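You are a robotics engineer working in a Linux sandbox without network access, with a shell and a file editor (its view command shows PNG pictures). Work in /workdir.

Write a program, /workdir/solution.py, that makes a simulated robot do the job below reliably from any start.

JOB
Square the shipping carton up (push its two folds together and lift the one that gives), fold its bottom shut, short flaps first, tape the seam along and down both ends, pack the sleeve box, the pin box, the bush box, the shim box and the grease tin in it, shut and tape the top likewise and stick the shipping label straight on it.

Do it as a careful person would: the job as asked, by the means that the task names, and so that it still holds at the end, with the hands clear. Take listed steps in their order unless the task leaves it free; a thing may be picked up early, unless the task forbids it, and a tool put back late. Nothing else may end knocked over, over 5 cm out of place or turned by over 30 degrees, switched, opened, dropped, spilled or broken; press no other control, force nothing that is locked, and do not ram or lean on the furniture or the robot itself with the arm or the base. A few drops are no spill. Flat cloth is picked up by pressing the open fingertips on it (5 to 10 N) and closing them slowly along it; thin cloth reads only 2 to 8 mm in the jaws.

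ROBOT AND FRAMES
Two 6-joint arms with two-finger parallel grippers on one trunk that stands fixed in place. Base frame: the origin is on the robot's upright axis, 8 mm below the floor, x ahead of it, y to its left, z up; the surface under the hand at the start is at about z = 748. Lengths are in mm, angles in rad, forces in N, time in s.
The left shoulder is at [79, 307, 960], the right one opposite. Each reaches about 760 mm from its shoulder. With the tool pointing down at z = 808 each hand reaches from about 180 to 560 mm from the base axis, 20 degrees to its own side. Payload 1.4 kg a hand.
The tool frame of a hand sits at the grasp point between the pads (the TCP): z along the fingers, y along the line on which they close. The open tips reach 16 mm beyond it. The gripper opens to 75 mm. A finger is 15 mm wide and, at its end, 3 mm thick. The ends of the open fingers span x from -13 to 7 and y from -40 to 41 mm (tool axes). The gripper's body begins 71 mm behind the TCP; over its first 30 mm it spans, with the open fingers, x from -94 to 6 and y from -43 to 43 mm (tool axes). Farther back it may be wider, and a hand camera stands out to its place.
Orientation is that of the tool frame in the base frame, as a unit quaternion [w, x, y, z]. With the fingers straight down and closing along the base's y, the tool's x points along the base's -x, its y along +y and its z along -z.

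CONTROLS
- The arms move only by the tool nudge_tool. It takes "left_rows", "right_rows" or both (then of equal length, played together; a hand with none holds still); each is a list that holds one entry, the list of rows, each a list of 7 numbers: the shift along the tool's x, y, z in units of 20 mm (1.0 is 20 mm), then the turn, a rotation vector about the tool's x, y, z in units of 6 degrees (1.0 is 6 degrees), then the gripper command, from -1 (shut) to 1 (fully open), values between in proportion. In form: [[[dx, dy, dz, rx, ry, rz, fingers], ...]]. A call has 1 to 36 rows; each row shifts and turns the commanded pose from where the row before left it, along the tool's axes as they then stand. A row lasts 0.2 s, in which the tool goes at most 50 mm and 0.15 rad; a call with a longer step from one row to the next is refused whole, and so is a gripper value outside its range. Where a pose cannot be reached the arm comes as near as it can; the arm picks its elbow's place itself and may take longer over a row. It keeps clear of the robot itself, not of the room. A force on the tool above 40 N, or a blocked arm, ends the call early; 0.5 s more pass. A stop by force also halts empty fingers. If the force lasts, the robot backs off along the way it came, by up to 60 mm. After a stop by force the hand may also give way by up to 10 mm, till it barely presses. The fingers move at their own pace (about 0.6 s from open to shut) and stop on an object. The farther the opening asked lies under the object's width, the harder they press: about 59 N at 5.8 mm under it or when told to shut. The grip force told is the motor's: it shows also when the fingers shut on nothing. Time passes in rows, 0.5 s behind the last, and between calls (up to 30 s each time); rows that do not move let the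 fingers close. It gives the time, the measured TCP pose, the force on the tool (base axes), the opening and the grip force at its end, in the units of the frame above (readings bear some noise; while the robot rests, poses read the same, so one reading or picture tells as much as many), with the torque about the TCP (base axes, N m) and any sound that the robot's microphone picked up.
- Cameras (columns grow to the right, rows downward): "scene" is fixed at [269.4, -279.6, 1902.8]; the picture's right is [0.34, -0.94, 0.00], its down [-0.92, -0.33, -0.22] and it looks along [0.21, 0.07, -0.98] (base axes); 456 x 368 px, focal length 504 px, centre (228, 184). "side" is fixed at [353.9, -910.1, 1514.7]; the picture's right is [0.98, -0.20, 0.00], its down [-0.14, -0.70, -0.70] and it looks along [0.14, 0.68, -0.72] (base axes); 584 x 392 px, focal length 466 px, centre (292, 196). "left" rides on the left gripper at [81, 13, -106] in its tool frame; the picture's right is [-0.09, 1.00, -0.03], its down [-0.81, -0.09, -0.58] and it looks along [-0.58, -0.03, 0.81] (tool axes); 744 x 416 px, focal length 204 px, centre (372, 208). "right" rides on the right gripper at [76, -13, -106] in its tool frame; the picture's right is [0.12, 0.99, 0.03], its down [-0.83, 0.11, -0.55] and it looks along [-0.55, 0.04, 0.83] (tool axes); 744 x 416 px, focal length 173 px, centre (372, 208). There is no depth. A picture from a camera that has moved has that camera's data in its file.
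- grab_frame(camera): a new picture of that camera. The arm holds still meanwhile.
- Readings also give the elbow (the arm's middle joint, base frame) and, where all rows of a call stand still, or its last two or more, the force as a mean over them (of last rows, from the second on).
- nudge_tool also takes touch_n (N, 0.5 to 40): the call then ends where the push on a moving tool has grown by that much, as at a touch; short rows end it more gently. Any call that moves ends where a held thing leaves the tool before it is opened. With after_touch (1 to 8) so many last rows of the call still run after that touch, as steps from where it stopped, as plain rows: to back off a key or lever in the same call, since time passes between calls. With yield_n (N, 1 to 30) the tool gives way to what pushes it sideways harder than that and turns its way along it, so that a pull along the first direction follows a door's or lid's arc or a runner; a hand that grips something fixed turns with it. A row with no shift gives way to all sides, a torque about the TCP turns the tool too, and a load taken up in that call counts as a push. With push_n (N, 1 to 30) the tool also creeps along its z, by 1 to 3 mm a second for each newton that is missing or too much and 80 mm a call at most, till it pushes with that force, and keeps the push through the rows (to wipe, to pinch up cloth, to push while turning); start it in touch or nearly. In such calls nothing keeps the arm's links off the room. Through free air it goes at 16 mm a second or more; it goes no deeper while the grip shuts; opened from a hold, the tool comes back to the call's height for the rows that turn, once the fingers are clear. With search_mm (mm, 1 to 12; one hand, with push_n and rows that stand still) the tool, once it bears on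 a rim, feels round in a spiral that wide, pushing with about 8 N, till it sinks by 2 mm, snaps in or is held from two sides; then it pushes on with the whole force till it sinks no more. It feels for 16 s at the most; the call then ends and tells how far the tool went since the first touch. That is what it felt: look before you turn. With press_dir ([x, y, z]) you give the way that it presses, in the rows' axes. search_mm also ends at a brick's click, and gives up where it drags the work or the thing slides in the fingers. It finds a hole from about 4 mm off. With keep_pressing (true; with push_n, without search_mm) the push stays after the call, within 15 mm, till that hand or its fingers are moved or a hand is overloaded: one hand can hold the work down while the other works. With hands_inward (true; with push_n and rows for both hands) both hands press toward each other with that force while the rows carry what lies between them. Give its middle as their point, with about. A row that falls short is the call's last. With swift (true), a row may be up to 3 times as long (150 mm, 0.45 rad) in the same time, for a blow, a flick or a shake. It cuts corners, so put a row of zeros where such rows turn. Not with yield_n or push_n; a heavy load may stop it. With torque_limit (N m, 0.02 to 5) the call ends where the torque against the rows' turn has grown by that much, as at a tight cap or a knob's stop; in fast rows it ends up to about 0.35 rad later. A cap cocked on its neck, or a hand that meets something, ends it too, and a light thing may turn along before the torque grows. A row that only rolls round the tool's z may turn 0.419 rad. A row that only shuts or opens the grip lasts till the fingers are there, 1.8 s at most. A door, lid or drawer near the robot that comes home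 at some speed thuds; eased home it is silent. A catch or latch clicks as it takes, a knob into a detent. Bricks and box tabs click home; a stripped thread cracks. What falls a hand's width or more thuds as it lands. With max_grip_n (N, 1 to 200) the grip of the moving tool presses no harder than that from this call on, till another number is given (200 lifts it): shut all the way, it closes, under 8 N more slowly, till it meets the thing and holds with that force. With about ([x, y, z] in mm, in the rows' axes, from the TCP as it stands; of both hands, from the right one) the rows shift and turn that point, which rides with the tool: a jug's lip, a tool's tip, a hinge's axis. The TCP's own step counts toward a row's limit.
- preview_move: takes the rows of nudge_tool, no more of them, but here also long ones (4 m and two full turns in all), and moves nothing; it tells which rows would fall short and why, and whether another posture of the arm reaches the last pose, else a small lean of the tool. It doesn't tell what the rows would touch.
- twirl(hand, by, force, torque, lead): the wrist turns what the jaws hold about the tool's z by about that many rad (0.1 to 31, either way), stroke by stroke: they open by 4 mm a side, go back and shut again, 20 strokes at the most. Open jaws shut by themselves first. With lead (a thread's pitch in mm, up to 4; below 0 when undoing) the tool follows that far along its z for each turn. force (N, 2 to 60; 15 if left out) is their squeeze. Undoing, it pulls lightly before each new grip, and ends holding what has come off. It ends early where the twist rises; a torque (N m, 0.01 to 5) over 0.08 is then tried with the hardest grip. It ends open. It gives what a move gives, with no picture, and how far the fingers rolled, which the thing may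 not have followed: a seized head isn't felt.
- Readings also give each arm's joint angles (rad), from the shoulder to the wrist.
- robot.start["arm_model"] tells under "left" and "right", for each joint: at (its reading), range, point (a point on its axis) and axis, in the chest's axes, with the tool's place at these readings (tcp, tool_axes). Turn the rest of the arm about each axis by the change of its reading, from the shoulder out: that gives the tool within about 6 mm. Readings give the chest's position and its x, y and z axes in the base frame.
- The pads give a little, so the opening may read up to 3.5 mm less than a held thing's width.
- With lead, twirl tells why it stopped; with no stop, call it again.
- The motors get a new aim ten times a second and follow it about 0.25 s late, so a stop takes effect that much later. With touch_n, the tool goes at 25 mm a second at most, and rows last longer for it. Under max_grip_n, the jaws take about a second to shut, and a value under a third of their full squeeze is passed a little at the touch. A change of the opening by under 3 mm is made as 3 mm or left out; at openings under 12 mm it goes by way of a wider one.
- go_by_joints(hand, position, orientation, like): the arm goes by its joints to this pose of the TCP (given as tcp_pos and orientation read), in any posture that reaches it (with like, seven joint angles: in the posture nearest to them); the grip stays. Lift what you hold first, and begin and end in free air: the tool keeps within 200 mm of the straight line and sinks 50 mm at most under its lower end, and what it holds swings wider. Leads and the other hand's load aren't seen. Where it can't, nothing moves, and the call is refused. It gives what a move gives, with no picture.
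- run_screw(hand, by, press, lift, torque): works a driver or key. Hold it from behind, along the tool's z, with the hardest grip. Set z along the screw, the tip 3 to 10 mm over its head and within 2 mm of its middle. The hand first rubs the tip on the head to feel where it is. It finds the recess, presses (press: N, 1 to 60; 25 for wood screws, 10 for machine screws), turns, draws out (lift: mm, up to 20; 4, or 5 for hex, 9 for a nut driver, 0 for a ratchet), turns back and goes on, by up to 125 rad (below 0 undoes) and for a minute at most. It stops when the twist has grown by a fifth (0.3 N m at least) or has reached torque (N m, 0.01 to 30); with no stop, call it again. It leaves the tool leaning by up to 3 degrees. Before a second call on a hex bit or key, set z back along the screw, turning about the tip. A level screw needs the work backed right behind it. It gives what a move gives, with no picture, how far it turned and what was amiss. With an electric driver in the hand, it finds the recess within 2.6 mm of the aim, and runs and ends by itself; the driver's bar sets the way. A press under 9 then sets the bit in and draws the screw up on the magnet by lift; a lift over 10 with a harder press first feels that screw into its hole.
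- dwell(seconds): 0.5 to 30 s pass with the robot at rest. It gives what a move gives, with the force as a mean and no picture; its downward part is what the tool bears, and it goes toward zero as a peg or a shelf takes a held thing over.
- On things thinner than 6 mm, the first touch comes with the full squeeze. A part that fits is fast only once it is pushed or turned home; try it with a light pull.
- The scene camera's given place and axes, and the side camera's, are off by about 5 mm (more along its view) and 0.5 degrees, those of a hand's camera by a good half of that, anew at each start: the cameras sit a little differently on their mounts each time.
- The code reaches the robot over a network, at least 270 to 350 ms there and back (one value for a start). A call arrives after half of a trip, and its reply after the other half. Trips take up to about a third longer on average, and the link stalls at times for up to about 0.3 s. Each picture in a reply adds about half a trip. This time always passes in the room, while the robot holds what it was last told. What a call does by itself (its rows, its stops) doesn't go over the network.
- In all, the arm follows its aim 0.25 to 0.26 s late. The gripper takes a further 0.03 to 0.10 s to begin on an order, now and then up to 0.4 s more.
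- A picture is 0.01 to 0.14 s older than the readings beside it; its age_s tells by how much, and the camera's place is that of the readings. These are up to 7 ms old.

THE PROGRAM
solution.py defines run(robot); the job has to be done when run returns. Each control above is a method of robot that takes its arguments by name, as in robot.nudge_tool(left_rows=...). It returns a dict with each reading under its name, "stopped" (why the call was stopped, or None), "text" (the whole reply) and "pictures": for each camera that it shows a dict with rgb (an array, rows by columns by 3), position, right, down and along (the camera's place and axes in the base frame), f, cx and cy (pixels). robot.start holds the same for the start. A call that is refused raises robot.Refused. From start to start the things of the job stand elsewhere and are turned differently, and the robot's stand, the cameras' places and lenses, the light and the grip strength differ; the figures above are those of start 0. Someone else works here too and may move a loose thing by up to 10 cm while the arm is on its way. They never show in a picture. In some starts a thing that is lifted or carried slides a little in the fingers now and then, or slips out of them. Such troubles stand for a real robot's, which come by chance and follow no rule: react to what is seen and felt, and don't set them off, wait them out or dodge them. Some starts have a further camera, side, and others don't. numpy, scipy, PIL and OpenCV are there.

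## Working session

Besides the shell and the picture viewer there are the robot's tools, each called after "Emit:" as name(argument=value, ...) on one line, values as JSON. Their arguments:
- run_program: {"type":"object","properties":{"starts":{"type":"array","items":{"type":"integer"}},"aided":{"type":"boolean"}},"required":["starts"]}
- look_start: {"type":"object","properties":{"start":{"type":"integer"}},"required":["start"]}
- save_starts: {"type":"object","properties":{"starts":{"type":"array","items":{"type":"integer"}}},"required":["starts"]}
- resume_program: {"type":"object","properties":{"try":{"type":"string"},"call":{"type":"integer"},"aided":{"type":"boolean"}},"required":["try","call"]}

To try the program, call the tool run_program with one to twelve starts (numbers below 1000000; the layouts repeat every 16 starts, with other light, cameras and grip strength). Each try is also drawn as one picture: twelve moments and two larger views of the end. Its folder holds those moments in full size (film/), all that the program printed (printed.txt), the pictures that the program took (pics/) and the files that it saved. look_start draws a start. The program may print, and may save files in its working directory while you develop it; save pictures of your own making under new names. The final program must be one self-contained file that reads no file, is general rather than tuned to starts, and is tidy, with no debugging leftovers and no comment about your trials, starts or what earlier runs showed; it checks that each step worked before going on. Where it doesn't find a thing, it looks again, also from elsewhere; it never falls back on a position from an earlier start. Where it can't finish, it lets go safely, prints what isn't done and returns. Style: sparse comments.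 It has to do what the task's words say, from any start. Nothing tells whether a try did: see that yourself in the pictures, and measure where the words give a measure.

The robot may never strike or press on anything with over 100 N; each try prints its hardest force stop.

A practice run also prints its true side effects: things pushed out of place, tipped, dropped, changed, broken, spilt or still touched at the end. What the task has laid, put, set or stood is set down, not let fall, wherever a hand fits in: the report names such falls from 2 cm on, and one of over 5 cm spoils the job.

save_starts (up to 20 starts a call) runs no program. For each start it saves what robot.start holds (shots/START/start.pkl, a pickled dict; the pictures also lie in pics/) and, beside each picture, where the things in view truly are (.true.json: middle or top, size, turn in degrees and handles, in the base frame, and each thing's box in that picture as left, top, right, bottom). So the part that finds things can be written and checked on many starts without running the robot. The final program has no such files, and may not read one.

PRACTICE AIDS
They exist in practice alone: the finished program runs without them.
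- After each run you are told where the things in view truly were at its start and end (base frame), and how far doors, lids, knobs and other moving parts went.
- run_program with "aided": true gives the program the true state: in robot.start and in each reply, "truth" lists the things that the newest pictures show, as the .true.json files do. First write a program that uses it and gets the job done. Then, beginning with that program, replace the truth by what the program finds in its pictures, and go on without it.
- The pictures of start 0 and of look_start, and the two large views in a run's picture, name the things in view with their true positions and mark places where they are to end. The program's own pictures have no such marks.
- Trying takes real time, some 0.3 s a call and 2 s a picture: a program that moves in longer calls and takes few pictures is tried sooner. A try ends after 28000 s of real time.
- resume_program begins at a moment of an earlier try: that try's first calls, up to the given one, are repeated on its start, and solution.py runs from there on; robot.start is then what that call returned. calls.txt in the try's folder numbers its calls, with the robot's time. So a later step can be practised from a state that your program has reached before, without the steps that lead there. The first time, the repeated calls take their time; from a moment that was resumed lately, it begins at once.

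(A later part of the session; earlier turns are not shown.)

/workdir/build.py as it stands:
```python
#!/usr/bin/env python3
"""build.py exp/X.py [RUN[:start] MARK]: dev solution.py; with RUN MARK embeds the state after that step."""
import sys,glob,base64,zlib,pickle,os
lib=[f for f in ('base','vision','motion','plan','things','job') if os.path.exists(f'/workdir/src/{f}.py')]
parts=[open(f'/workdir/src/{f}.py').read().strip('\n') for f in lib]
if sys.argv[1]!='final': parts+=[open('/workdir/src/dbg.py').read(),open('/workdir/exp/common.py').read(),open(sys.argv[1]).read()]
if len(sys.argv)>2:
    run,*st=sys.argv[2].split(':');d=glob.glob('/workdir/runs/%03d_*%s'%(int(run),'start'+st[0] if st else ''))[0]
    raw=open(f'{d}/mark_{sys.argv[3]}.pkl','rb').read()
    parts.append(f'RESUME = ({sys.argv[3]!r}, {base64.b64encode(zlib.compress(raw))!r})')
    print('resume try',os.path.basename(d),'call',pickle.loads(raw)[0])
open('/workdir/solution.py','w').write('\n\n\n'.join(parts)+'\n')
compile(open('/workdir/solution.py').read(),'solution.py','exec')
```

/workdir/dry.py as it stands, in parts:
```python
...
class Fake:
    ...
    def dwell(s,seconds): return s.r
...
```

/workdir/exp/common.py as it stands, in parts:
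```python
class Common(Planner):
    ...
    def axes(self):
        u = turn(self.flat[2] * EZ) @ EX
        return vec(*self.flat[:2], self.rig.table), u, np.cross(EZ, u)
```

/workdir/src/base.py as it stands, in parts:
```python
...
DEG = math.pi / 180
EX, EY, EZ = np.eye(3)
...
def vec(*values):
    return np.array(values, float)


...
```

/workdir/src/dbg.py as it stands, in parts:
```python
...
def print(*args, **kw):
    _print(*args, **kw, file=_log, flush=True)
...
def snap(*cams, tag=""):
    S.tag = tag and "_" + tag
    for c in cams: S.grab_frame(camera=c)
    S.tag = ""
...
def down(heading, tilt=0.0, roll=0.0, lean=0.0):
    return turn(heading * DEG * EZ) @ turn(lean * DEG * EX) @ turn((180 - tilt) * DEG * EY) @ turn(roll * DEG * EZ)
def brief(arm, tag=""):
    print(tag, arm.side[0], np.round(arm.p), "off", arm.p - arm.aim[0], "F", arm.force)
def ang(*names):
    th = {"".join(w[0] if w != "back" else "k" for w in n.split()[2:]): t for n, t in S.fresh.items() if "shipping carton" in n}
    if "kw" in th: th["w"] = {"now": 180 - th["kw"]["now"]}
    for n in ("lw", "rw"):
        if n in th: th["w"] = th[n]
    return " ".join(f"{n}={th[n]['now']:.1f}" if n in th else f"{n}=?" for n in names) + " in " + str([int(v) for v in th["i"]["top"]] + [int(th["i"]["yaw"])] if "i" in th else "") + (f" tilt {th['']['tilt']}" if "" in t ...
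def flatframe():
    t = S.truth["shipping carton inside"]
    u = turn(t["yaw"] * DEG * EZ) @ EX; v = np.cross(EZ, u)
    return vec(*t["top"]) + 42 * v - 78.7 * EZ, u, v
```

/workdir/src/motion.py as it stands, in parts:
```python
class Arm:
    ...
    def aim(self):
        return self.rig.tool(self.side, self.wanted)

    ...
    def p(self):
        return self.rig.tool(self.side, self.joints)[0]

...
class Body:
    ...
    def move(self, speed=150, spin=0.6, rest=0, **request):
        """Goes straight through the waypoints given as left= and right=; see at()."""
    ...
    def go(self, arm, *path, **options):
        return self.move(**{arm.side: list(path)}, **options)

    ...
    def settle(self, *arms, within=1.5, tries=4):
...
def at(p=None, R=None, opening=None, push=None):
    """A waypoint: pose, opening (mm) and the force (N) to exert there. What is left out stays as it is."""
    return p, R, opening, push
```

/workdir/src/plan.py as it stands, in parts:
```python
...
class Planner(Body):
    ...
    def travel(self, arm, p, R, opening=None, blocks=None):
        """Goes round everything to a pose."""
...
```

```bash
cd /workdir && ./lg
```

```text
 l [417. -58. 754.] off [-1.3 -8.   5.3] F [-5.9  7.   3.3]
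12.1 r [ 426. -437.  755.] off [ 1.6 10.1  3.5] F [ 5.8 -7.5 -1. ]
10 w=2.0 in [378, -177, 812, -89] tilt 2 r [ 426. -435.  756.] off [ 1.9 11.9  4.1] F [  4.1 -10.1  -1.2]
SHORT 61  row 2 (row 2: joint 4 at its end (1 is at the shoulder); short by 6.0 mm and 0.035 rad)
15 w=2.0 in [375, -167, 810, -90] tilt 0 r [ 422. -430.  758.] off [-3.6  3.6  2.2] F [-4.   2.6 -0.5]
SHORT 64  row 4 (row 4: joint 4 at its end (1 is at the shoulder); short by 13.0 mm and 0.052 rad)
20 w=2.0 in [375, -172, 810, -89] tilt 0 r [ 425. -435.  757.] off [-1.5  2.8  1. ] F [ 3.1 -3.8  0.9]
SHORT 67  row 4 (row 4: joint 4 at its end (1 is at the shoulder); short by 17.0 mm and 0.07 rad)
26 w=2.0 in [373, -172, 809, -89] tilt 0 r [ 422. -436.  758.] off [-4.2  4.4  0.3] F [-2.3  0.5  0.8]
 l [413. -49. 749.] off [ 1.2 16.7 -3.8] F [0.8 6.9 2.9]
 l [410. -63. 754.] off [-4.2 -8.3  5.6] F [-9.1  9.1  2. ]
15.2 r [ 422. -441.  755.] off [ 2.1 12.5  3.2] F [ 7.8 -9.4 -1.2]
10 w=2.0 in [374, -183, 812, -89] tilt 2 r [ 423. -439.  756.] off [ 2.5 14.2  3.6] F [-0.5 -7.5 -1.2]
SHORT 83  row 2 (row 2: joint 4 at its end (1 is at the shoulder); short by 13.0 mm and 0.052 rad)
15 w=2.0 in [373, -173, 810, -90] tilt 0 r [ 419. -435.  757.] off [-3.3  3.4  1. ] F [-2.9  1.6  1.3]
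SHORT 86  row 4 (row 4: joint 4 at its end (1 is at the shoulder); short by 14.0 mm and 0.07 rad)
20 w=2.0 in [368, -178, 810, -88] tilt 1 r [ 420. -439.  758.] off [-1.   2.2  0.9] F [-2.8  1.1  0.2]
SHORT 89  row 3 (row 3: joint 4 at its end (1 is at the shoulder); short by 8.0 mm and 0.035 rad)
26 w=2.0 in [368, -178, 810, -88] tilt 0 r [ 421. -440.  758.] off [-1.3  2.4 -0.8] F [ 1.9 -1.8 -1.6]
 l [401. -56. 749.] off [ 0.3 12.3 -3. ] F [ 0.9  4.3 -0.1]
SHORT 94  row 2 (row 2: joint 4 at its end (1 is at the shoulder); short by 4.0 mm and 0.017 rad)
 l [406. -78. 758.] off [ -3.1 -20.    9.4] F [-7.1  5.5  2.6]
8.1 r [ 414. -430.  756.] off [-0.2 24.2  4.9] F [ 1.2 -2.  -1.4]
10 w=2.0 in [369, -145, 809, -89] tilt 0 r [ 413. -405.  768.] off [-2.  48.9 17.2] F [ 1.5 -1.7 -1. ]
15 w=2.0 in [369, -145, 809, -89] tilt 0 r [ 404. -377.  778.] off [-10.9  76.7  22.2] F [ 4.5 -2.3 -2.6]
SHORT 108  row 1 (row 1: joint 4 at its end (1 is at the shoulder); short by 13.0 mm and 0.052 rad)
20 w=2.0 in [369, -145, 809, -89] tilt 0 r [ 404. -378.  778.] off [-0.4 -1.  -0.3] F [ 1.3 -0.7 -0.3]
SHORT 111  row 2 (row 2: joint 4 at its end (1 is at the shoulder); short by 3.0 mm and 0.035 rad)
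26 w=2.0 in [369, -145, 809, -89] tilt 0 r [ 402. -378.  777.] off [0. 0. 0.] F [ 0.  -0.3 -0.2]
 l [ 399. -135.  788.] off [ 1.  -0.7  0.9] F [ 2.3 -2.2 -0.6]
SHORT 116  row 1 (row 1: joint 4 at its end (1 is at the shoulder); short by 24.0 mm and 0.07 rad)
== notch call 118 t 203
```

```bash
cd /workdir && ls runs/021*/d | head -4; GAMMA=0.7 ./mont.py 21 '005[0-9]' 2 3.2 260 130 490 330
```

```text
0058_left.pkl
0059_right.pkl
0070_left.pkl
0071_right.pkl
/workdir/runs/021_start7 2
```

View /workdir/v/m.png

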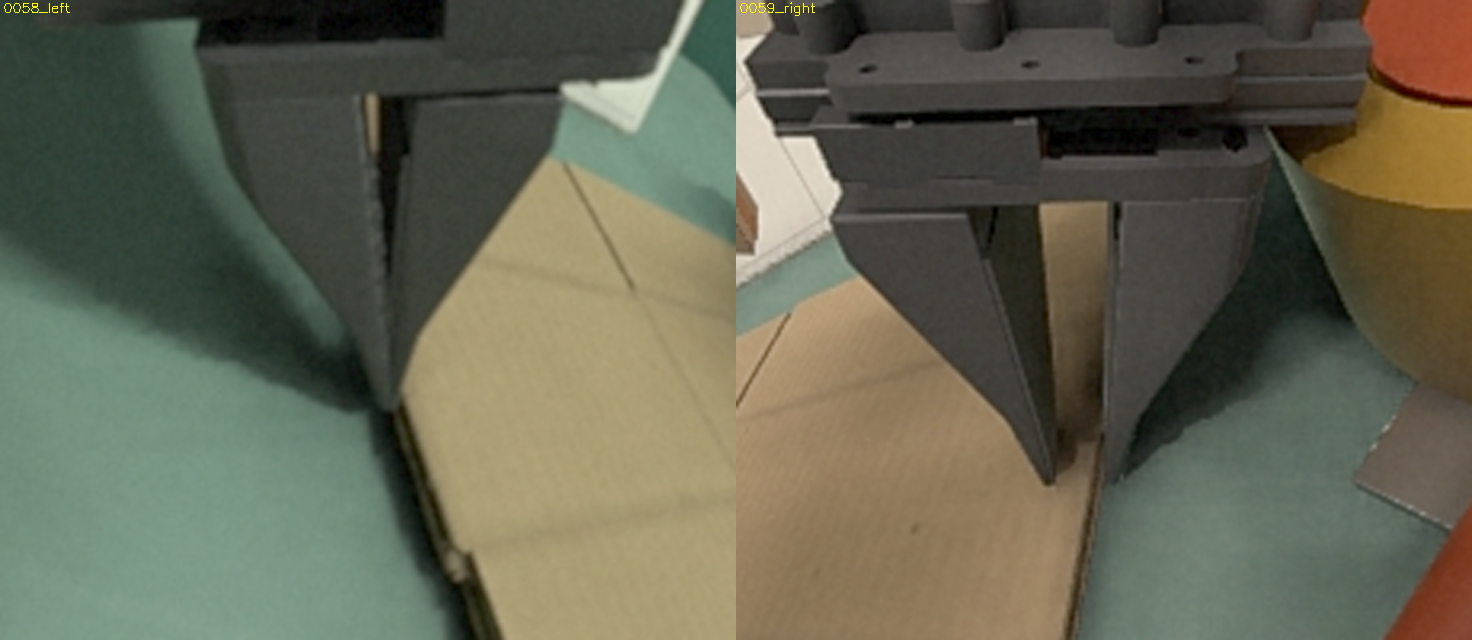

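```bash
cd /workdir && GAMMA=0.6 ./mont.py 21 '0058|0070' 2 5 270 40 420 230
```

```text
/workdir/runs/021_start7 2
```

View /workdir/v/m.png

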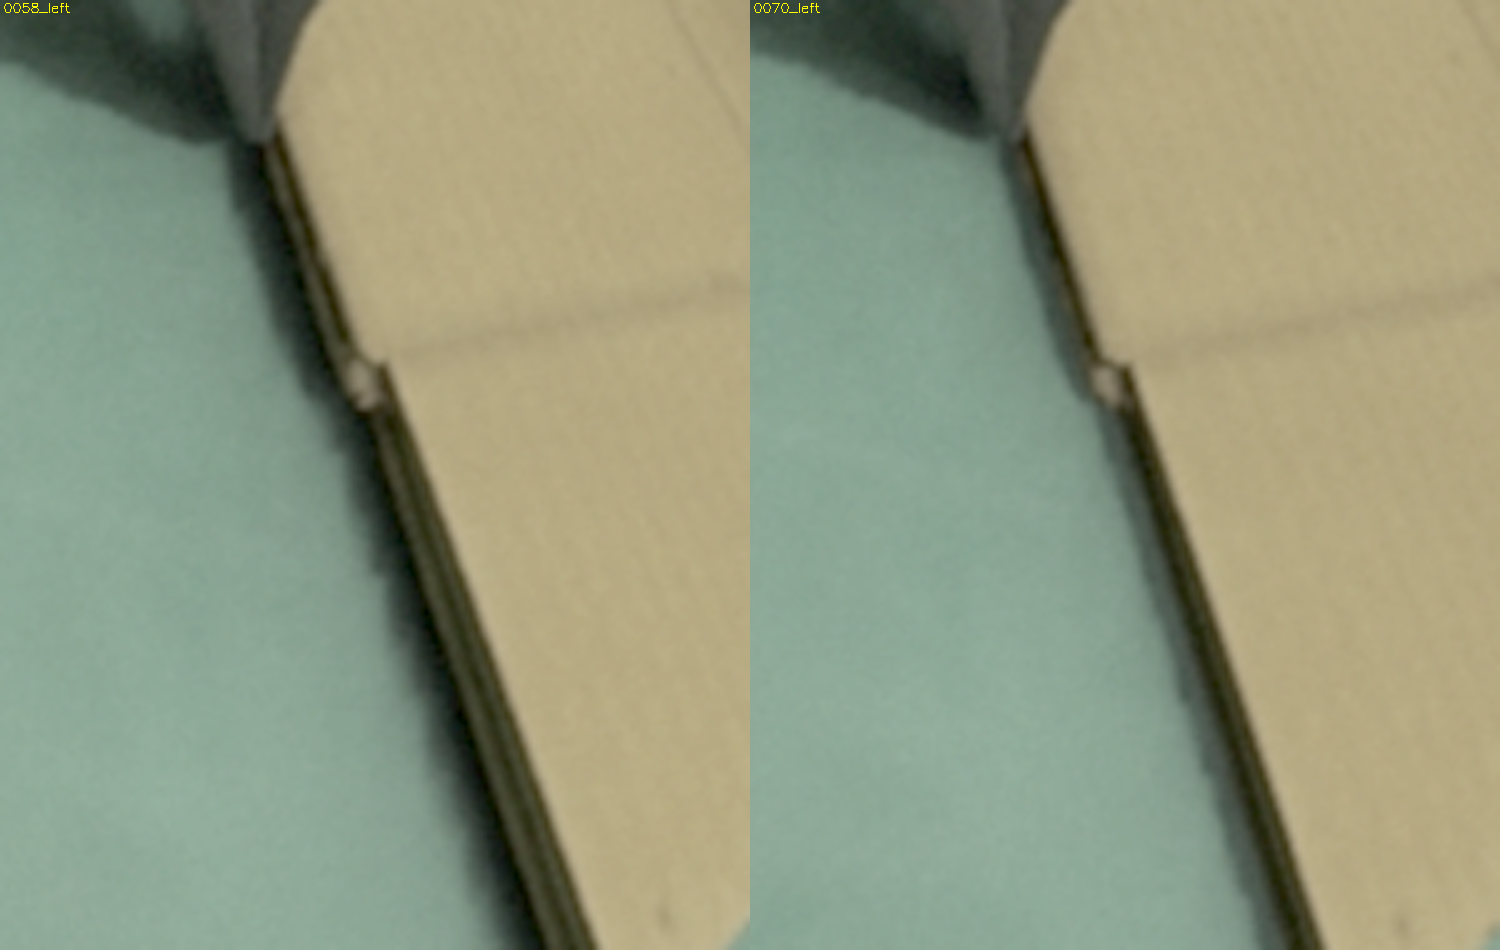

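```bash
cd /workdir && cat > exp/e3.py <<'EOF'
class Job(Common):
    def notch(self):
        c, u, v = self.axes(); L, Rt = self.left, self.right
        for k, (ll, lr) in enumerate(((15, 15), (24, 22))):
            Rl = down(0, 12, 0, -ll); Rr = down(0, 25, 0, lr)
            c2 = flatframe()[0]; c = vec(*c2[:2], c[2])
            t = vec(6, 0, 15.5)
            pl = c - 115 * u - Rl @ t; pr = c + 265 * u - Rr @ t
            if k == 0:
                self.travel(L, pl - 10 * u + 30 * EZ, Rl, 0); self.travel(Rt, pr + 10 * u + 30 * EZ, Rr, 0)
            self.move(left=at(pl - 10 * u + 6 * EZ, Rl), right=at(pr + 10 * u + 6 * EZ, Rr), speed=60); self.settle(L, Rt)
            self.move(left=at(pl - 3 * u, push=-2 * EZ), right=at(pr + 8 * u), speed=30)
            self.move(left=at(pl, push=4 * u - 3 * EZ), right=at(pr, push=-4 * u - EZ), speed=20, rest=2)
            brief(L); brief(Rt)
            snap("left", "right")
            for F, up in ((10, 0), (16, 4), (22, 8), (28, 10), (32, 14)):
                self.move(left=at(push=F * u - 4 * EZ), right=at(pr + up * EZ, push=-F * u - F * up / 370 * EZ), speed=20, rest=3)
                brief(Rt, f"{F} " + ang("w"))
                if "w=2." not in ang("w"): break
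            brief(L); snap("left", "right")
            if "w=2." not in ang("w"): return
            self.move(left=[at(push=0 * u), at(pl - 10 * u + 10 * EZ)], right=[at(pr, push=0 * u), at(pr + 10 * u + 10 * EZ)])
STEPS = ["calibrate", "notch"]
EOF
./build.py exp/e3.py 20 calibrate && ./dry.py 7
```

```text
resume try 020_start7 call 48
dry 6 calls 16 s
```

Emit:
resume_program(try="020_start7", call=48, aided=true)

```text
start 7: the program ran to its end; ended at 168 s after 35 calls; force stops 0; side effects: the hand isn't clear of order carton; picture: runs/022_start7/film.png
truly, at the start (base frame, mm): shipping carton middle [420.0, -171.0, 732.0], turned -89.0 degrees; sleeve box middle [406.0, 61.0, 744.0], turned -161.0 degrees; shipping carton inside top [378.0, -172.0, 809.0], turned -89.0 degrees; pin box middle [397.0, 159.0, 744.0], turned -80.0 degrees; bush box middle [484.0, 234.0, 746.0], turned 162.0 degrees; shim box middle [304.0, 177.0, 743.0], turned -47.0 degrees; grease tin middle [305.0, 94.0, 746.0], turned 114.0 degrees; shipping label middle [575.0, 121.0, 806.0], turned -85.0 degrees; shipping carton left bottom flap middle [337.0, -137.0, 739.0], turned to 0.0 degrees (shut 90.0, open 0.0); shipping carton left wall middle [419.0, -136.0, 739.0], turned to 2.0 degrees (shut 90.0, open 0.0); shipping carton front bottom flap middle [333.0, -173.0, 732.0], turned to 0.0 degrees (shut 90.0, open 0.0); shipping carton left top flap middle [502.0, -135.0, 739.0], turned to 0.0 degrees (shut 90.0, open 0.0); shipping carton front top flap middle [506.0, -170.0, 732.0], turned to 0.0 degrees (shut 90.0, open 0.0); shipping carton back bottom flap middle [335.0, -322.0, 741.0], turned to 0.0 degrees (shut 90.0, open 0.0); shipping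 carton back wall middle [422.0, -321.0, 741.0], turned to 178.0 degrees (shut 90.0, open 0.0); label feeder middle [601.0, 123.0, 768.0], turned -85.0 degrees
truly, at the end (base frame, mm): shipping carton middle [419.0, -172.0, 732.0], turned -89.0 degrees; sleeve box middle [406.0, 61.0, 744.0], turned -161.0 degrees; shipping carton inside top [377.0, -172.0, 809.0], turned -89.0 degrees; pin box middle [397.0, 159.0, 744.0], turned -80.0 degrees; bush box middle [484.0, 234.0, 746.0], turned 162.0 degrees; shim box middle [304.0, 177.0, 743.0], turned -47.0 degrees; grease tin middle [305.0, 94.0, 746.0], turned 114.0 degrees; shipping label middle [575.0, 121.0, 806.0], turned -85.0 degrees; shipping carton left wall middle [419.0, -137.0, 739.0], turned to 2.0 degrees (shut 90.0, open 0.0); shipping carton right wall middle [422.0, -357.0, 735.0], turned to 2.0 degrees (shut 90.0, open 0.0); red tape gun middle [429.0, -535.0, 759.0], turned -35.0 degrees; shipping carton right bottom flap middle [340.0, -358.0, 735.0], turned to -0.0 degrees (shut 90.0, open 0.0); shipping carton left bottom flap middle [336.0, -138.0, 739.0], turned to 0.0 degrees (shut 90.0, open 0.0); shipping carton left top flap middle [501.0, -135.0, 739.0], turned to 0.0 degrees (shut 90.0, open 0.0); shipping carton back wall middle [422.0, -322.0, 741.0], turned to 178.0 degrees (shut 90.0, open 0.0); shipping carton back bottom flap middle [335.0, -323.0, 741.0], turned to 0.0 degrees (shut 90.0, open 0.0)
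truly, parts that move: shipping carton left bottom flap turns from 90 (shut) to 0 (open) degrees: 0 at the start, 0 to 0 on the way, 0 at the end; shipping carton left wall turns from 90 (shut) to 0 (open) degrees: 2 at the start, 2 to 2 on the way, 2 at the end; shipping carton front bottom flap turns from 90 (shut) to 0 (open) degrees: 0 at the start, 0 to 0 on the way, 0 at the end; shipping carton left top flap turns from 90 (shut) to 0 (open) degrees: 0 at the start, 0 to 0 on the way, 0 at the end; shipping carton front top flap turns from 90 (shut) to 0 (open) degrees: 0 at the start, 0 to 0 on the way, 0 at the end; shipping carton back bottom flap turns from 90 (shut) to 0 (open) degrees: 0 at the start, 0 to 0 on the way, 0 at the end; shipping carton back wall turns from 90 (shut) to 0 (open) degrees: 178 at the start, 178 to 178 on the way, 178 at the end; shipping carton back top flap turns from 90 (shut) to 0 (open) degrees: 0 at the start, 0 to 0 on the way, 0 at the end
```

```bash
cd /workdir && ./lg
```

```text
 l [419. -60. 748.] off [-2.3 -7.6 -1.1] F [-4.   5.8  4.7]
 r [ 423. -437.  752.] off [0.7 3.7 2.6] F [ 3.1 -4.8 -0.8]
10 w=2.0 in [377, -173, 809, -89] tilt 0 r [ 422. -434.  752.] off [-0.5  6.4  2.2] F [  2.6 -10.7   0.6]
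16 w=2.0 in [377, -172, 809, -89] tilt 0 r [ 422. -432.  752.] off [-0.5  8.7 -1.5] F [  1.2 -15.9  -2.7]
22 w=2.0 in [377, -171, 811, -89] tilt 1 r [ 421. -430.  758.] off [-1.3 10.9 -0. ] F [  0.5 -20.9  -2.6]
28 w=2.0 in [377, -171, 811, -89] tilt 1 r [ 419. -427.  758.] off [-3.2 13.7 -1.9] F [  0.8 -26.6  -2.7]
STOP 63 stopped in row 5 (left hand): the arm was blocked (hand on something outside); the commanded pose is now the m
32 w=2.0 in [377, -170, 812, -89] tilt 2 r [ 422. -434.  763.] off [0. 0. 0.] F [ -0.1 -30.4  -2. ]
 l [419. -61. 749.] off [0. 0. 0.] F [-4.3 33.5  4.6]
 l [415. -57. 748.] off [-4.6 -6.3 -0.7] F [-4.9  7.4  6.2]
 r [ 417. -438.  751.] off [-4.4  5.7  2.4] F [ 2.4 -6.   1.9]
10 w=2.0 in [377, -172, 809, -89] tilt 0 r [ 416. -435.  752.] off [-5.1  8.   2.7] F [  0.5 -10.    2.6]
16 w=2.0 in [377, -172, 809, -89] tilt 0 r [ 417. -433.  752.] off [-5.1 10.2 -0.5] F [  0.6 -16.5  -1.8]
22 w=2.0 in [377, -172, 809, -89] tilt 0 r [ 417. -431.  753.] off [-4.5 12.6 -3.4] F [  0.8 -22.1  -2.6]
28 w=2.0 in [377, -171, 810, -89] tilt 1 r [ 417. -428.  756.] off [-4.4 15.4 -3.1] F [  0.1 -26.9  -2.1]
32 w=2.0 in [377, -170, 812, -89] tilt 2 r [ 417. -426.  762.] off [-4.2 16.8 -0.9] F [  1.4 -31.1  -1.8]
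 l [414. -66. 752.] off [ -6.  -15.6   3.9] F [-4.8 35.1  6.2]
== notch call 83 t 168
```

```bash
cd /workdir
cat > exp/e4.py <<'EOF'
class Job(Common):
    def flap(self):
        c, u, v = self.axes(); L, Rt = self.left, self.right
        t = vec(2, 0, 15.5)
        Rl = down(-20, 10, 0, 0); Rr = down(0, 22, -90)
        pl = c - 100 * u + 7.7 * EZ - Rl @ t
        self.travel(L, pl + 30 * EZ, Rl, 0); self.go(L, at(pl), at(push=-5 * EZ), speed=40)
        h = c + 150 * u - 48 * v + 10.7 * EZ
        arc = lambda a, r: h + r * (-math.cos(a * DEG) * v + math.sin(a * DEG) * EZ)
        p0 = arc(0, 90) - 7 * EZ - Rr @ t
        self.travel(Rt, p0 + 20 * EZ, Rr, 0); self.go(Rt, at(p0), speed=40); self.settle(Rt)
        self.go(Rt, at(p0 + 15 * v), speed=20); brief(Rt, ang("w", "kbf"))
        for a in (10, 20, 30, 45, 60):
            self.go(Rt, at(arc(a, 73) - 7 * EZ - Rr @ t), speed=30); brief(Rt, f"{a} " + ang("w", "kbf"))
        snap("left", "right", "side")
        self.go(Rt, at(Rt.aim[0] - 60 * v), speed=60); brief(Rt, ang("w", "kbf"))
        for k in range(2):
            self.robot.dwell(seconds=5); print(ang("w", "kbf"))
STEPS = ["calibrate", "flap"]
EOF
./build.py exp/e4.py 20 calibrate && ./dry.py 7
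```

```text
resume try 020_start7 call 48
REACH left -0.02 [419. -71. 787.] [0.78 1.32 0.47 1.25 1.66 0.44] travel:stop = self.swing(**{arm.side: [(*self.rig.tool(ar swing:return self.play({side: track + track[-1:] * (coun
dry 11 calls 28 s
```

Emit:
resume_program(try="020_start7", call=48, aided=true)

```text
start 7: the program ran to its end; ended at 157 s after 17 calls; force stops 0; side effects: order carton left is still touched; picture: runs/023_start7/film.png
truly, at the start (base frame, mm): shipping carton middle [420.0, -171.0, 732.0], turned -89.0 degrees; sleeve box middle [406.0, 61.0, 744.0], turned -161.0 degrees; shipping carton inside top [378.0, -172.0, 809.0], turned -89.0 degrees; pin box middle [397.0, 159.0, 744.0], turned -80.0 degrees; bush box middle [484.0, 234.0, 746.0], turned 162.0 degrees; shim box middle [304.0, 177.0, 743.0], turned -47.0 degrees; grease tin middle [305.0, 94.0, 746.0], turned 114.0 degrees; shipping label middle [575.0, 121.0, 806.0], turned -85.0 degrees; shipping carton left bottom flap middle [337.0, -137.0, 739.0], turned to 0.0 degrees (shut 90.0, open 0.0); shipping carton left wall middle [419.0, -136.0, 739.0], turned to 2.0 degrees (shut 90.0, open 0.0); shipping carton front bottom flap middle [333.0, -173.0, 732.0], turned to 0.0 degrees (shut 90.0, open 0.0); shipping carton left top flap middle [502.0, -135.0, 739.0], turned to 0.0 degrees (shut 90.0, open 0.0); shipping carton front top flap middle [506.0, -170.0, 732.0], turned to 0.0 degrees (shut 90.0, open 0.0); shipping carton back bottom flap middle [335.0, -322.0, 741.0], turned to 0.0 degrees (shut 90.0, open 0.0); shipping carton back wall middle [422.0, -321.0, 741.0], turned to 178.0 degrees (shut 90.0, open 0.0); label feeder middle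 [601.0, 123.0, 768.0], turned -85.0 degrees
truly, at the end (base frame, mm): shipping carton middle [420.0, -172.0, 732.0], turned -89.0 degrees; sleeve box middle [406.0, 61.0, 744.0], turned -161.0 degrees; shipping carton inside top [378.0, -172.0, 809.0], turned -89.0 degrees; pin box middle [397.0, 159.0, 744.0], turned -80.0 degrees; bush box middle [484.0, 234.0, 746.0], turned 162.0 degrees; shim box middle [304.0, 177.0, 743.0], turned -47.0 degrees; grease tin middle [305.0, 94.0, 746.0], turned 114.0 degrees; shipping label middle [575.0, 121.0, 806.0], turned -85.0 degrees; shipping carton left wall middle [420.0, -137.0, 739.0], turned to 2.0 degrees (shut 90.0, open 0.0); shipping carton back bottom flap middle [335.0, -323.0, 742.0], turned to -0.4 degrees (shut 90.0, open 0.0); shipping carton left bottom flap middle [337.0, -138.0, 739.0], turned to 0.0 degrees (shut 90.0, open 0.0); shipping carton left top flap middle [502.0, -136.0, 739.0], turned to 0.0 degrees (shut 90.0, open 0.0); shipping carton front bottom flap middle [334.0, -173.0, 732.0], turned to 0.0 degrees (shut 90.0, open 0.0); shipping carton front top flap middle [506.0, -171.0, 732.0], turned to 0.0 degrees (shut 90.0, open 0.0); shipping carton back wall middle [422.0, -322.0, 741.0], turned to 178.0 degrees (shut 90.0, open 0.0); shipping carton back top flap middle [508.0, -321.0, 741.0], turned to 0.0 degrees (shut 90.0, open 0.0)
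truly, parts that move: shipping carton left bottom flap turns from 90 (shut) to 0 (open) degrees: 0 at the start, 0 to 0 on the way, 0 at the end; shipping carton left wall turns from 90 (shut) to 0 (open) degrees: 2 at the start, 2 to 2 on the way, 2 at the end; shipping carton front bottom flap turns from 90 (shut) to 0 (open) degrees: 0 at the start, 0 to 0 on the way, 0 at the end; shipping carton left top flap turns from 90 (shut) to 0 (open) degrees: 0 at the start, 0 to 0 on the way, 0 at the end; shipping carton front top flap turns from 90 (shut) to 0 (open) degrees: 0 at the start, 0 to 0 on the way, 0 at the end; shipping carton back bottom flap turns from 90 (shut) to 0 (open) degrees: 0 at the start, -0.5 to 0 on the way, -0.4 at the end; shipping carton back wall turns from 90 (shut) to 0 (open) degrees: 178 at the start, 178 to 178 on the way, 178 at the end; shipping carton back top flap turns from 90 (shut) to 0 (open) degrees: 0 at the start, 0 to 0 on the way, 0 at the end
```

```bash
cd /workdir && ./lg
```

```text
w=2.0 kbf=0.0 in [378, -172, 809, -89] r [ 293. -321.  752.] off [-1.1  0.6  0.3] F [-2.7  0.   2.4]
10 w=2.0 kbf=-0.5 in [378, -172, 809, -89] r [ 292. -321.  762.] off [-4.8 -0.4 -1.8] F [-1.2  0.5 -3.7]
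20 w=2.0 kbf=-0.4 in [378, -172, 809, -89] r [ 297. -321.  775.] off [-3.6 -0.3 -1.9] F [-0.7  1.  -2.9]
30 w=2.0 kbf=-0.4 in [378, -172, 809, -89] r [ 303. -321.  785.] off [-3.4  0.3 -2.6] F [-0.7  1.8 -3. ]
45 w=2.0 kbf=-0.4 in [378, -172, 809, -89] r [ 314. -321.  801.] off [-3.5  0.1 -1.8] F [-0.6  1.5 -3.6]
60 w=2.0 kbf=-0.4 in [378, -172, 809, -89] r [ 330. -320.  814.] off [-2.5  0.2 -0.6] F [-3.8  0.  -0.2]
w=2.0 kbf=-0.4 in [378, -172, 809, -89] tilt 0 r [ 271. -321.  815.] off [-1.8  0.  -0.3] F [ 2.8 -0.6 -0.3]
w=2.0 kbf=-0.4 in [378, -172, 809, -89] tilt 0
w=2.0 kbf=-0.4 in [378, -172, 809, -89] tilt 0
== flap call 65 t 145
```

```bash
cd /workdir && sed -i 's/self.go(Rt, at(p0 + 15 \* v), speed=20);/self.go(Rt, at(p0 + 12 * v - 3 * EZ), at(push=4 * v), speed=20); snap("right");/; s/for a in (10, 20, 30, 45, 60)/for a in (4, 8, 12, 20, 30, 45)/; s/at(arc(a, 73) - 7 \* EZ - Rr @ t)/at(arc(a, 78) - 9 * EZ - Rr @ t, push=4 * unit(h - arc(a, 1)))/; s/at(Rt.aim\[0\] - 60 \* v)/at(push=0 * v), at(Rt.aim[0] - 60 * v)/; s/c - 100 \* u + 7.7/c - 20 * u + 10.5/; s/Rl = down(-20, 10, 0, 0)/Rl = down(-45, 30, 0, 0)/; s/pl + 30 \* EZ, Rl, 0); self.go(L, at(pl), at(push=-5/pl + 30 * EZ, Rl, 75); self.go(L, at(pl), at(push=-12/; s/h = c + 150/h = c + 130/' exp/e4.py; ./build.py exp/e4.py 20 calibrate && ./dry.py 7
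```

```text
resume try 020_start7 call 48
dry 12 calls 29 s
```

Emit:
resume_program(try="020_start7", call=48, aided=true)

```text
start 7: the program ran to its end; ended at 158 s after 19 calls; force stops 0; side effects: order carton left is still touched; picture: runs/024_start7/film.png
truly, at the start (base frame, mm): shipping carton middle [420.0, -171.0, 732.0], turned -89.0 degrees; sleeve box middle [406.0, 61.0, 744.0], turned -161.0 degrees; shipping carton inside top [378.0, -172.0, 809.0], turned -89.0 degrees; pin box middle [397.0, 159.0, 744.0], turned -80.0 degrees; bush box middle [484.0, 234.0, 746.0], turned 162.0 degrees; shim box middle [304.0, 177.0, 743.0], turned -47.0 degrees; grease tin middle [305.0, 94.0, 746.0], turned 114.0 degrees; shipping label middle [575.0, 121.0, 806.0], turned -85.0 degrees; shipping carton left bottom flap middle [337.0, -137.0, 739.0], turned to 0.0 degrees (shut 90.0, open 0.0); shipping carton left wall middle [419.0, -136.0, 739.0], turned to 2.0 degrees (shut 90.0, open 0.0); shipping carton front bottom flap middle [333.0, -173.0, 732.0], turned to 0.0 degrees (shut 90.0, open 0.0); shipping carton left top flap middle [502.0, -135.0, 739.0], turned to 0.0 degrees (shut 90.0, open 0.0); shipping carton front top flap middle [506.0, -170.0, 732.0], turned to 0.0 degrees (shut 90.0, open 0.0); shipping carton back bottom flap middle [335.0, -322.0, 741.0], turned to 0.0 degrees (shut 90.0, open 0.0); shipping carton back wall middle [422.0, -321.0, 741.0], turned to 178.0 degrees (shut 90.0, open 0.0); label feeder middle [601.0, 123.0, 768.0], turned -85.0 degrees
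truly, at the end (base frame, mm): shipping carton middle [421.0, -172.0, 732.0], turned -89.0 degrees; sleeve box middle [406.0, 61.0, 744.0], turned -161.0 degrees; shipping carton inside top [379.0, -173.0, 809.0], turned -89.0 degrees; pin box middle [397.0, 159.0, 744.0], turned -80.0 degrees; bush box middle [484.0, 234.0, 746.0], turned 162.0 degrees; shim box middle [304.0, 177.0, 743.0], turned -47.0 degrees; grease tin middle [305.0, 94.0, 746.0], turned 114.0 degrees; shipping label middle [575.0, 121.0, 806.0], turned -85.0 degrees; shipping carton left wall middle [420.0, -137.0, 739.0], turned to 2.0 degrees (shut 90.0, open 0.0); shipping carton left bottom flap middle [338.0, -138.0, 739.0], turned to 0.0 degrees (shut 90.0, open 0.0); shipping carton front bottom flap middle [334.0, -174.0, 732.0], turned to 0.0 degrees (shut 90.0, open 0.0); shipping carton left top flap middle [502.0, -136.0, 739.0], turned to 0.0 degrees (shut 90.0, open 0.0); shipping carton front top flap middle [507.0, -171.0, 732.0], turned to 0.0 degrees (shut 90.0, open 0.0); shipping carton back bottom flap middle [337.0, -323.0, 742.0], turned to -0.3 degrees (shut 90.0, open 0.0); shipping carton back wall middle [423.0, -322.0, 741.0], turned to 178.0 degrees (shut 90.0, open 0.0); shipping carton back top flap middle [510.0, -321.0, 741.0], turned to 0.0 degrees (shut 90.0, open 0.0)
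truly, parts that move: shipping carton left bottom flap turns from 90 (shut) to 0 (open) degrees: 0 at the start, 0 to 0 on the way, 0 at the end; shipping carton left wall turns from 90 (shut) to 0 (open) degrees: 2 at the start, 2 to 2 on the way, 2 at the end; shipping carton front bottom flap turns from 90 (shut) to 0 (open) degrees: 0 at the start, 0 to 0 on the way, 0 at the end; shipping carton left top flap turns from 90 (shut) to 0 (open) degrees: 0 at the start, 0 to 0 on the way, 0 at the end; shipping carton front top flap turns from 90 (shut) to 0 (open) degrees: 0 at the start, 0 to 0 on the way, 0 at the end; shipping carton back bottom flap turns from 90 (shut) to 0 (open) degrees: 0 at the start, -8 to 0.1 on the way, -0.3 at the end; shipping carton back wall turns from 90 (shut) to 0 (open) degrees: 178 at the start, 178 to 178 on the way, 178 at the end; shipping carton back top flap turns from 90 (shut) to 0 (open) degrees: 0 at the start, 0 to 0 on the way, 0 at the end
```

```bash
cd /workdir && ./lg
```

```text
w=2.0 kbf=0.1 in [378, -172, 809, -89] r [ 294. -300.  751.] off [3.5 0.9 2.4] F [-5.1  0.8  3.5]
4 w=2.0 kbf=-3.7 in [378, -172, 809, -89] r [ 295. -300.  756.] off [4.  0.8 1.1] F [-3.2 -0.6 -5.7]
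8 w=2.0 kbf=-6.9 in [378, -172, 809, -89] r [ 295. -301.  761.] off [3.4 0.6 0.4] F [-3.1  0.9 -5.5]
12 w=2.0 kbf=-8.0 in [378, -172, 809, -89] r [ 295. -300.  765.] off [ 2.8  1.7 -0.6] F [-2.2 -0.7 -6.8]
20 w=2.0 kbf=-0.3 in [378, -173, 809, -89] r [ 319. -294.  788.] off [23.9  6.8 11.6] F [-0.5  1.7 -2.6]
30 w=2.0 kbf=-0.3 in [378, -173, 809, -89] r [ 320. -295.  796.] off [18.7  6.   7.6] F [-0.5  1.1 -3.4]
45 w=2.0 kbf=-0.3 in [378, -173, 809, -89] r [ 323. -297.  807.] off [9.  3.8 2. ] F [-0.8  1.2 -3.5]
w=2.0 kbf=-0.3 in [378, -173, 809, -89] tilt 0 r [ 251. -304.  805.] off [-2.9 -2.5  0. ] F [ 3.2 -0.7 -1.5]
w=2.0 kbf=-0.3 in [378, -173, 809, -89] tilt 0
w=2.0 kbf=-0.3 in [379, -173, 809, -89] tilt 0
== flap call 67 t 146
```

```bash
cd /workdir && cat > exp/e5.py <<'EOF'
class Job(Common):
    def slot(self):
        c, u, v = self.axes(); L, Rt = self.left, self.right
        Rl = down(0, 10, 0, -20); Rr = down(0, 25, 0, 25)
        pl = c + 40 * u - 85 * v + 3.7 * EZ - Rl @ vec(7, 39, 15.5)
        pr = c + 265 * u - 35 * v - Rr @ vec(6, 0, 15.5)
        self.travel(L, pl + 30 * EZ, Rl, 75); self.go(L, at(pl + 14 * EZ), speed=40); self.settle(L, within=1)
        self.go(L, at(pl), at(push=-3 * EZ), speed=20); brief(L)
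        for d in (3, -3, 6, -6):
            if L.p[2] < pl[2] + 3: break
            self.go(L, at(pl + d * u, push=-3 * EZ + np.sign(d) * 2 * u), rest=2); brief(L, d)
        self.go(L, at(L.p, push=-10 * EZ)); snap("left")
        self.travel(Rt, pr + 10 * u + 30 * EZ, Rr, 0)
        self.go(Rt, at(pr + 10 * u), at(pr, push=-6 * u), speed=30)
        for up in (5, 10, 15, 22, 30):
            self.go(Rt, at(pr + up * EZ), speed=20, rest=2); brief(Rt, ang("w", "kbf", "lbf", "fbf"))
        brief(L); snap("left", "right", "side")
STEPS = ["calibrate", "slot"]
EOF
./build.py exp/e5.py 20 calibrate && ./dry.py 7
```

```text
resume try 020_start7 call 48
dry 0 calls 0 s
Traceback (most recent call last):
  File "/workdir/solution.py", line 714, in run
    getattr(J, name)(); mark(name)
    ~~~~~~~~~~~~~~~~^^
  File "/workdir/solution.py", line 787, in slot
    self.travel(L, pl + 30 * EZ, Rl, 75); self.go(L, at(pl + 14 * EZ), speed=40); self.settle(L, within=1)
    ~~~~~~~~~~~^^^^^^^^^^^^^^^^^^^^^^^^^
  File "/workdir/solution.py", line 638, in travel
    raise Failure(f"the {arm.side} arm does not reach {p.round()}")
Failure: the left arm does not reach [ 341. -244.  796.]
```

```bash
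cd /workdir && sed -i 's/down(0, 10, 0, -20)/down(0, 28, 0, -21)/; s/vec(7, 39, 15.5)/vec(7, 17.5, 15.5)/; s/Rl, 75)/Rl, 32)/; s/c + 40 \* u - 85 \* v/c + 41.5 * u - 90 * v/; s/at(pl + 14 \* EZ)/at(pl + 14 * EZ - 2.5 * u)/' exp/e5.py; ./build.py exp/e5.py 20 calibrate && ./dry.py 7
```

```text
resume try 020_start7 call 48
dry 11 calls 26 s
```

Emit:
resume_program(try="020_start7", call=48, aided=true)

```text
start 7: the program ran to its end; ended at 148 s after 19 calls; force stops 0; side effects: order carton back bottom is still touched; order carton front bottom is still touched; order carton left bottom is still touched; picture: runs/025_start7/film.png
truly, at the start (base frame, mm): shipping carton middle [420.0, -171.0, 732.0], turned -89.0 degrees; sleeve box middle [406.0, 61.0, 744.0], turned -161.0 degrees; shipping carton inside top [378.0, -172.0, 809.0], turned -89.0 degrees; pin box middle [397.0, 159.0, 744.0], turned -80.0 degrees; bush box middle [484.0, 234.0, 746.0], turned 162.0 degrees; shim box middle [304.0, 177.0, 743.0], turned -47.0 degrees; grease tin middle [305.0, 94.0, 746.0], turned 114.0 degrees; shipping label middle [575.0, 121.0, 806.0], turned -85.0 degrees; shipping carton left bottom flap middle [337.0, -137.0, 739.0], turned to 0.0 degrees (shut 90.0, open 0.0); shipping carton left wall middle [419.0, -136.0, 739.0], turned to 2.0 degrees (shut 90.0, open 0.0); shipping carton front bottom flap middle [333.0, -173.0, 732.0], turned to 0.0 degrees (shut 90.0, open 0.0); shipping carton left top flap middle [502.0, -135.0, 739.0], turned to 0.0 degrees (shut 90.0, open 0.0); shipping carton front top flap middle [506.0, -170.0, 732.0], turned to 0.0 degrees (shut 90.0, open 0.0); shipping carton back bottom flap middle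 [335.0, -322.0, 741.0], turned to 0.0 degrees (shut 90.0, open 0.0); shipping carton back wall middle [422.0, -321.0, 741.0], turned to 178.0 degrees (shut 90.0, open 0.0); label feeder middle [601.0, 123.0, 768.0], turned -85.0 degrees
truly, at the end (base frame, mm): sleeve box middle [406.0, 61.0, 744.0], turned -161.0 degrees; shipping carton inside top [377.0, -171.0, 809.0], turned -89.0 degrees; pin box middle [397.0, 159.0, 744.0], turned -80.0 degrees; bush box middle [484.0, 234.0, 746.0], turned 162.0 degrees; shim box middle [304.0, 177.0, 743.0], turned -47.0 degrees; grease tin middle [305.0, 94.0, 746.0], turned 114.0 degrees; shipping label middle [575.0, 121.0, 806.0], turned -85.0 degrees; shipping carton front bottom flap middle [333.0, -172.0, 732.0], turned to -0.0 degrees (shut 90.0, open 0.0); shipping carton right bottom flap middle [339.0, -357.0, 735.0], turned to -0.0 degrees (shut 90.0, open 0.0); shipping carton right wall middle [422.0, -356.0, 735.0], turned to 2.0 degrees (shut 90.0, open 0.0); shipping carton left bottom flap middle [337.0, -137.0, 738.0], turned to 0.4 degrees (shut 90.0, open 0.0); shipping carton back bottom flap middle [335.0, -322.0, 741.0], turned to -0.1 degrees (shut 90.0, open 0.0); shipping carton back wall middle [421.0, -321.0, 741.0], turned to 178.0 degrees (shut 90.0, open 0.0); shipping carton left wall middle [419.0, -136.0, 739.0], turned to 2.0 degrees (shut 90.0, open 0.0); red tape gun middle [429.0, -535.0, 759.0], turned -35.0 degrees; shipping carton back top flap middle [508.0, -320.0, 741.0], turned to 0.0 degrees (shut 90.0, open 0.0)
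truly, parts that move: shipping carton left bottom flap turns from 90 (shut) to 0 (open) degrees: 0 at the start, 0 to 0.4 on the way, 0.4 at the end; shipping carton left wall turns from 90 (shut) to 0 (open) degrees: 2 at the start, 2 to 2 on the way, 2 at the end; shipping carton front bottom flap turns from 90 (shut) to 0 (open) degrees: 0 at the start, 0 to 0 on the way, -0 at the end; shipping carton left top flap turns from 90 (shut) to 0 (open) degrees: 0 at the start, 0 to 0 on the way, 0 at the end; shipping carton front top flap turns from 90 (shut) to 0 (open) degrees: 0 at the start, 0 to 0 on the way, 0 at the end; shipping carton back bottom flap turns from 90 (shut) to 0 (open) degrees: 0 at the start, -0.1 to 0 on the way, -0.1 at the end; shipping carton back wall turns from 90 (shut) to 0 (open) degrees: 178 at the start, 178 to 178 on the way, 178 at the end; shipping carton back top flap turns from 90 (shut) to 0 (open) degrees: 0 at the start, 0 to 0 on the way, 0 at the end
```

```bash
cd /workdir && ./lg
```

```text
 l [ 329. -226.  757.] off [-1.3 -1.1 -1.8] F [-3.1  6.4  5.3]
w=2.0 kbf=0.0 lbf=0.4 fbf=-0.0 in [378, -172, 809, -89] r [ 387. -437.  751.] off [-1.2  6.8 -2.1] F [ 0.3 -6.9 -3.3]
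w=2.0 kbf=0.0 lbf=0.4 fbf=-0.0 in [378, -172, 809, -89] r [ 387. -437.  752.] off [-1.2  6.4 -6.6] F [ 0.2 -4.5 -5.8]
w=2.0 kbf=0.0 lbf=0.4 fbf=-0.0 in [378, -172, 809, -89] r [ 387. -437.  752.] off [ -1.    6.4 -11.4] F [ 2.  -5.9 -9.9]
w=2.0 kbf=-0.1 lbf=0.4 fbf=-0.0 in [377, -171, 809, -89] r [ 380. -415.  774.] off [-8.4 29.3  3.4] F [ 3.6 -3.5 -1.9]
w=2.0 kbf=-0.1 lbf=0.4 fbf=-0.0 in [377, -171, 809, -89] r [ 376. -412.  781.] off [-12.1  32.3   2.5] F [ 1.6 -1.9 -2.1]
 l [ 327. -225.  755.] off [-1.7  0.4 -2.5] F [-1.9  2.6 13.9]
== slot call 67 t 146
```

```bash
cd /workdir && ls runs/025*/film runs/025*/d; python3 - <<'EOF'
import cv2,glob,numpy as np
f=sorted(glob.glob('/workdir/runs/025_start7/film/*.png'))
print(cv2.imread(f[0]).shape)
EOF
GAMMA=0.7 ./mont.py 25 '006[5-7]' 2 1; tail -9 runs/025*/text.txt | sed 's/|.*LAG//'
```

```text
runs/025_start7/d:
0057_left.pkl
0065_left.pkl
0066_right.pkl
0067_side.pkl

runs/025_start7/film:
00_110s.png
01_110s.png
02_122s.png
03_122s.png
04_130s.png
05_130s.png
06_138s.png
07_138s.png
08_146s.png
09_146s.png
10_148s.png
11_148s.png
(400, 640, 3)
/workdir/runs/025_start7 3
55 time_s: 130.4  [[3, 42, 10, 15, 7, -2], [-3, -21, 18, -13, -10, -14]]
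56 time_s: 131.7  [[2, 97, 39, 86, 0, -5], [-3, -21, 18, -13, -10, -14]]
58 time_s: 135.4  [[2, 97, 37, 88, 0, -5], [3, 20, 1, -3, -2, -2]]
59 time_s: 137.7  [[2, 97, 37, 88, -2, -5], [30, -7, 26, 52, -55, 33]]
60 time_s: 139.3  [[2, 97, 37, 88, -2, -5], [27, -19, 17, 91, -59, 26]]
61 time_s: 140.9  [[2, 97, 37, 88, -2, -5], [25, -31, 8, 103, -66, 24]]
62 time_s: 142.6  [[1, 97, 37, 88, -3, -5], [22, -44, 5, 115, -72, 26]]
63 time_s: 144.2  [[1, 97, 39, 85, -5, -5], [3, -21, 10, 9, -19, 11]]
64 time_s: 146.1  [[1, 97, 39, 85, -5, -5], [3, -20, -1, 6, -15, 9]]
```

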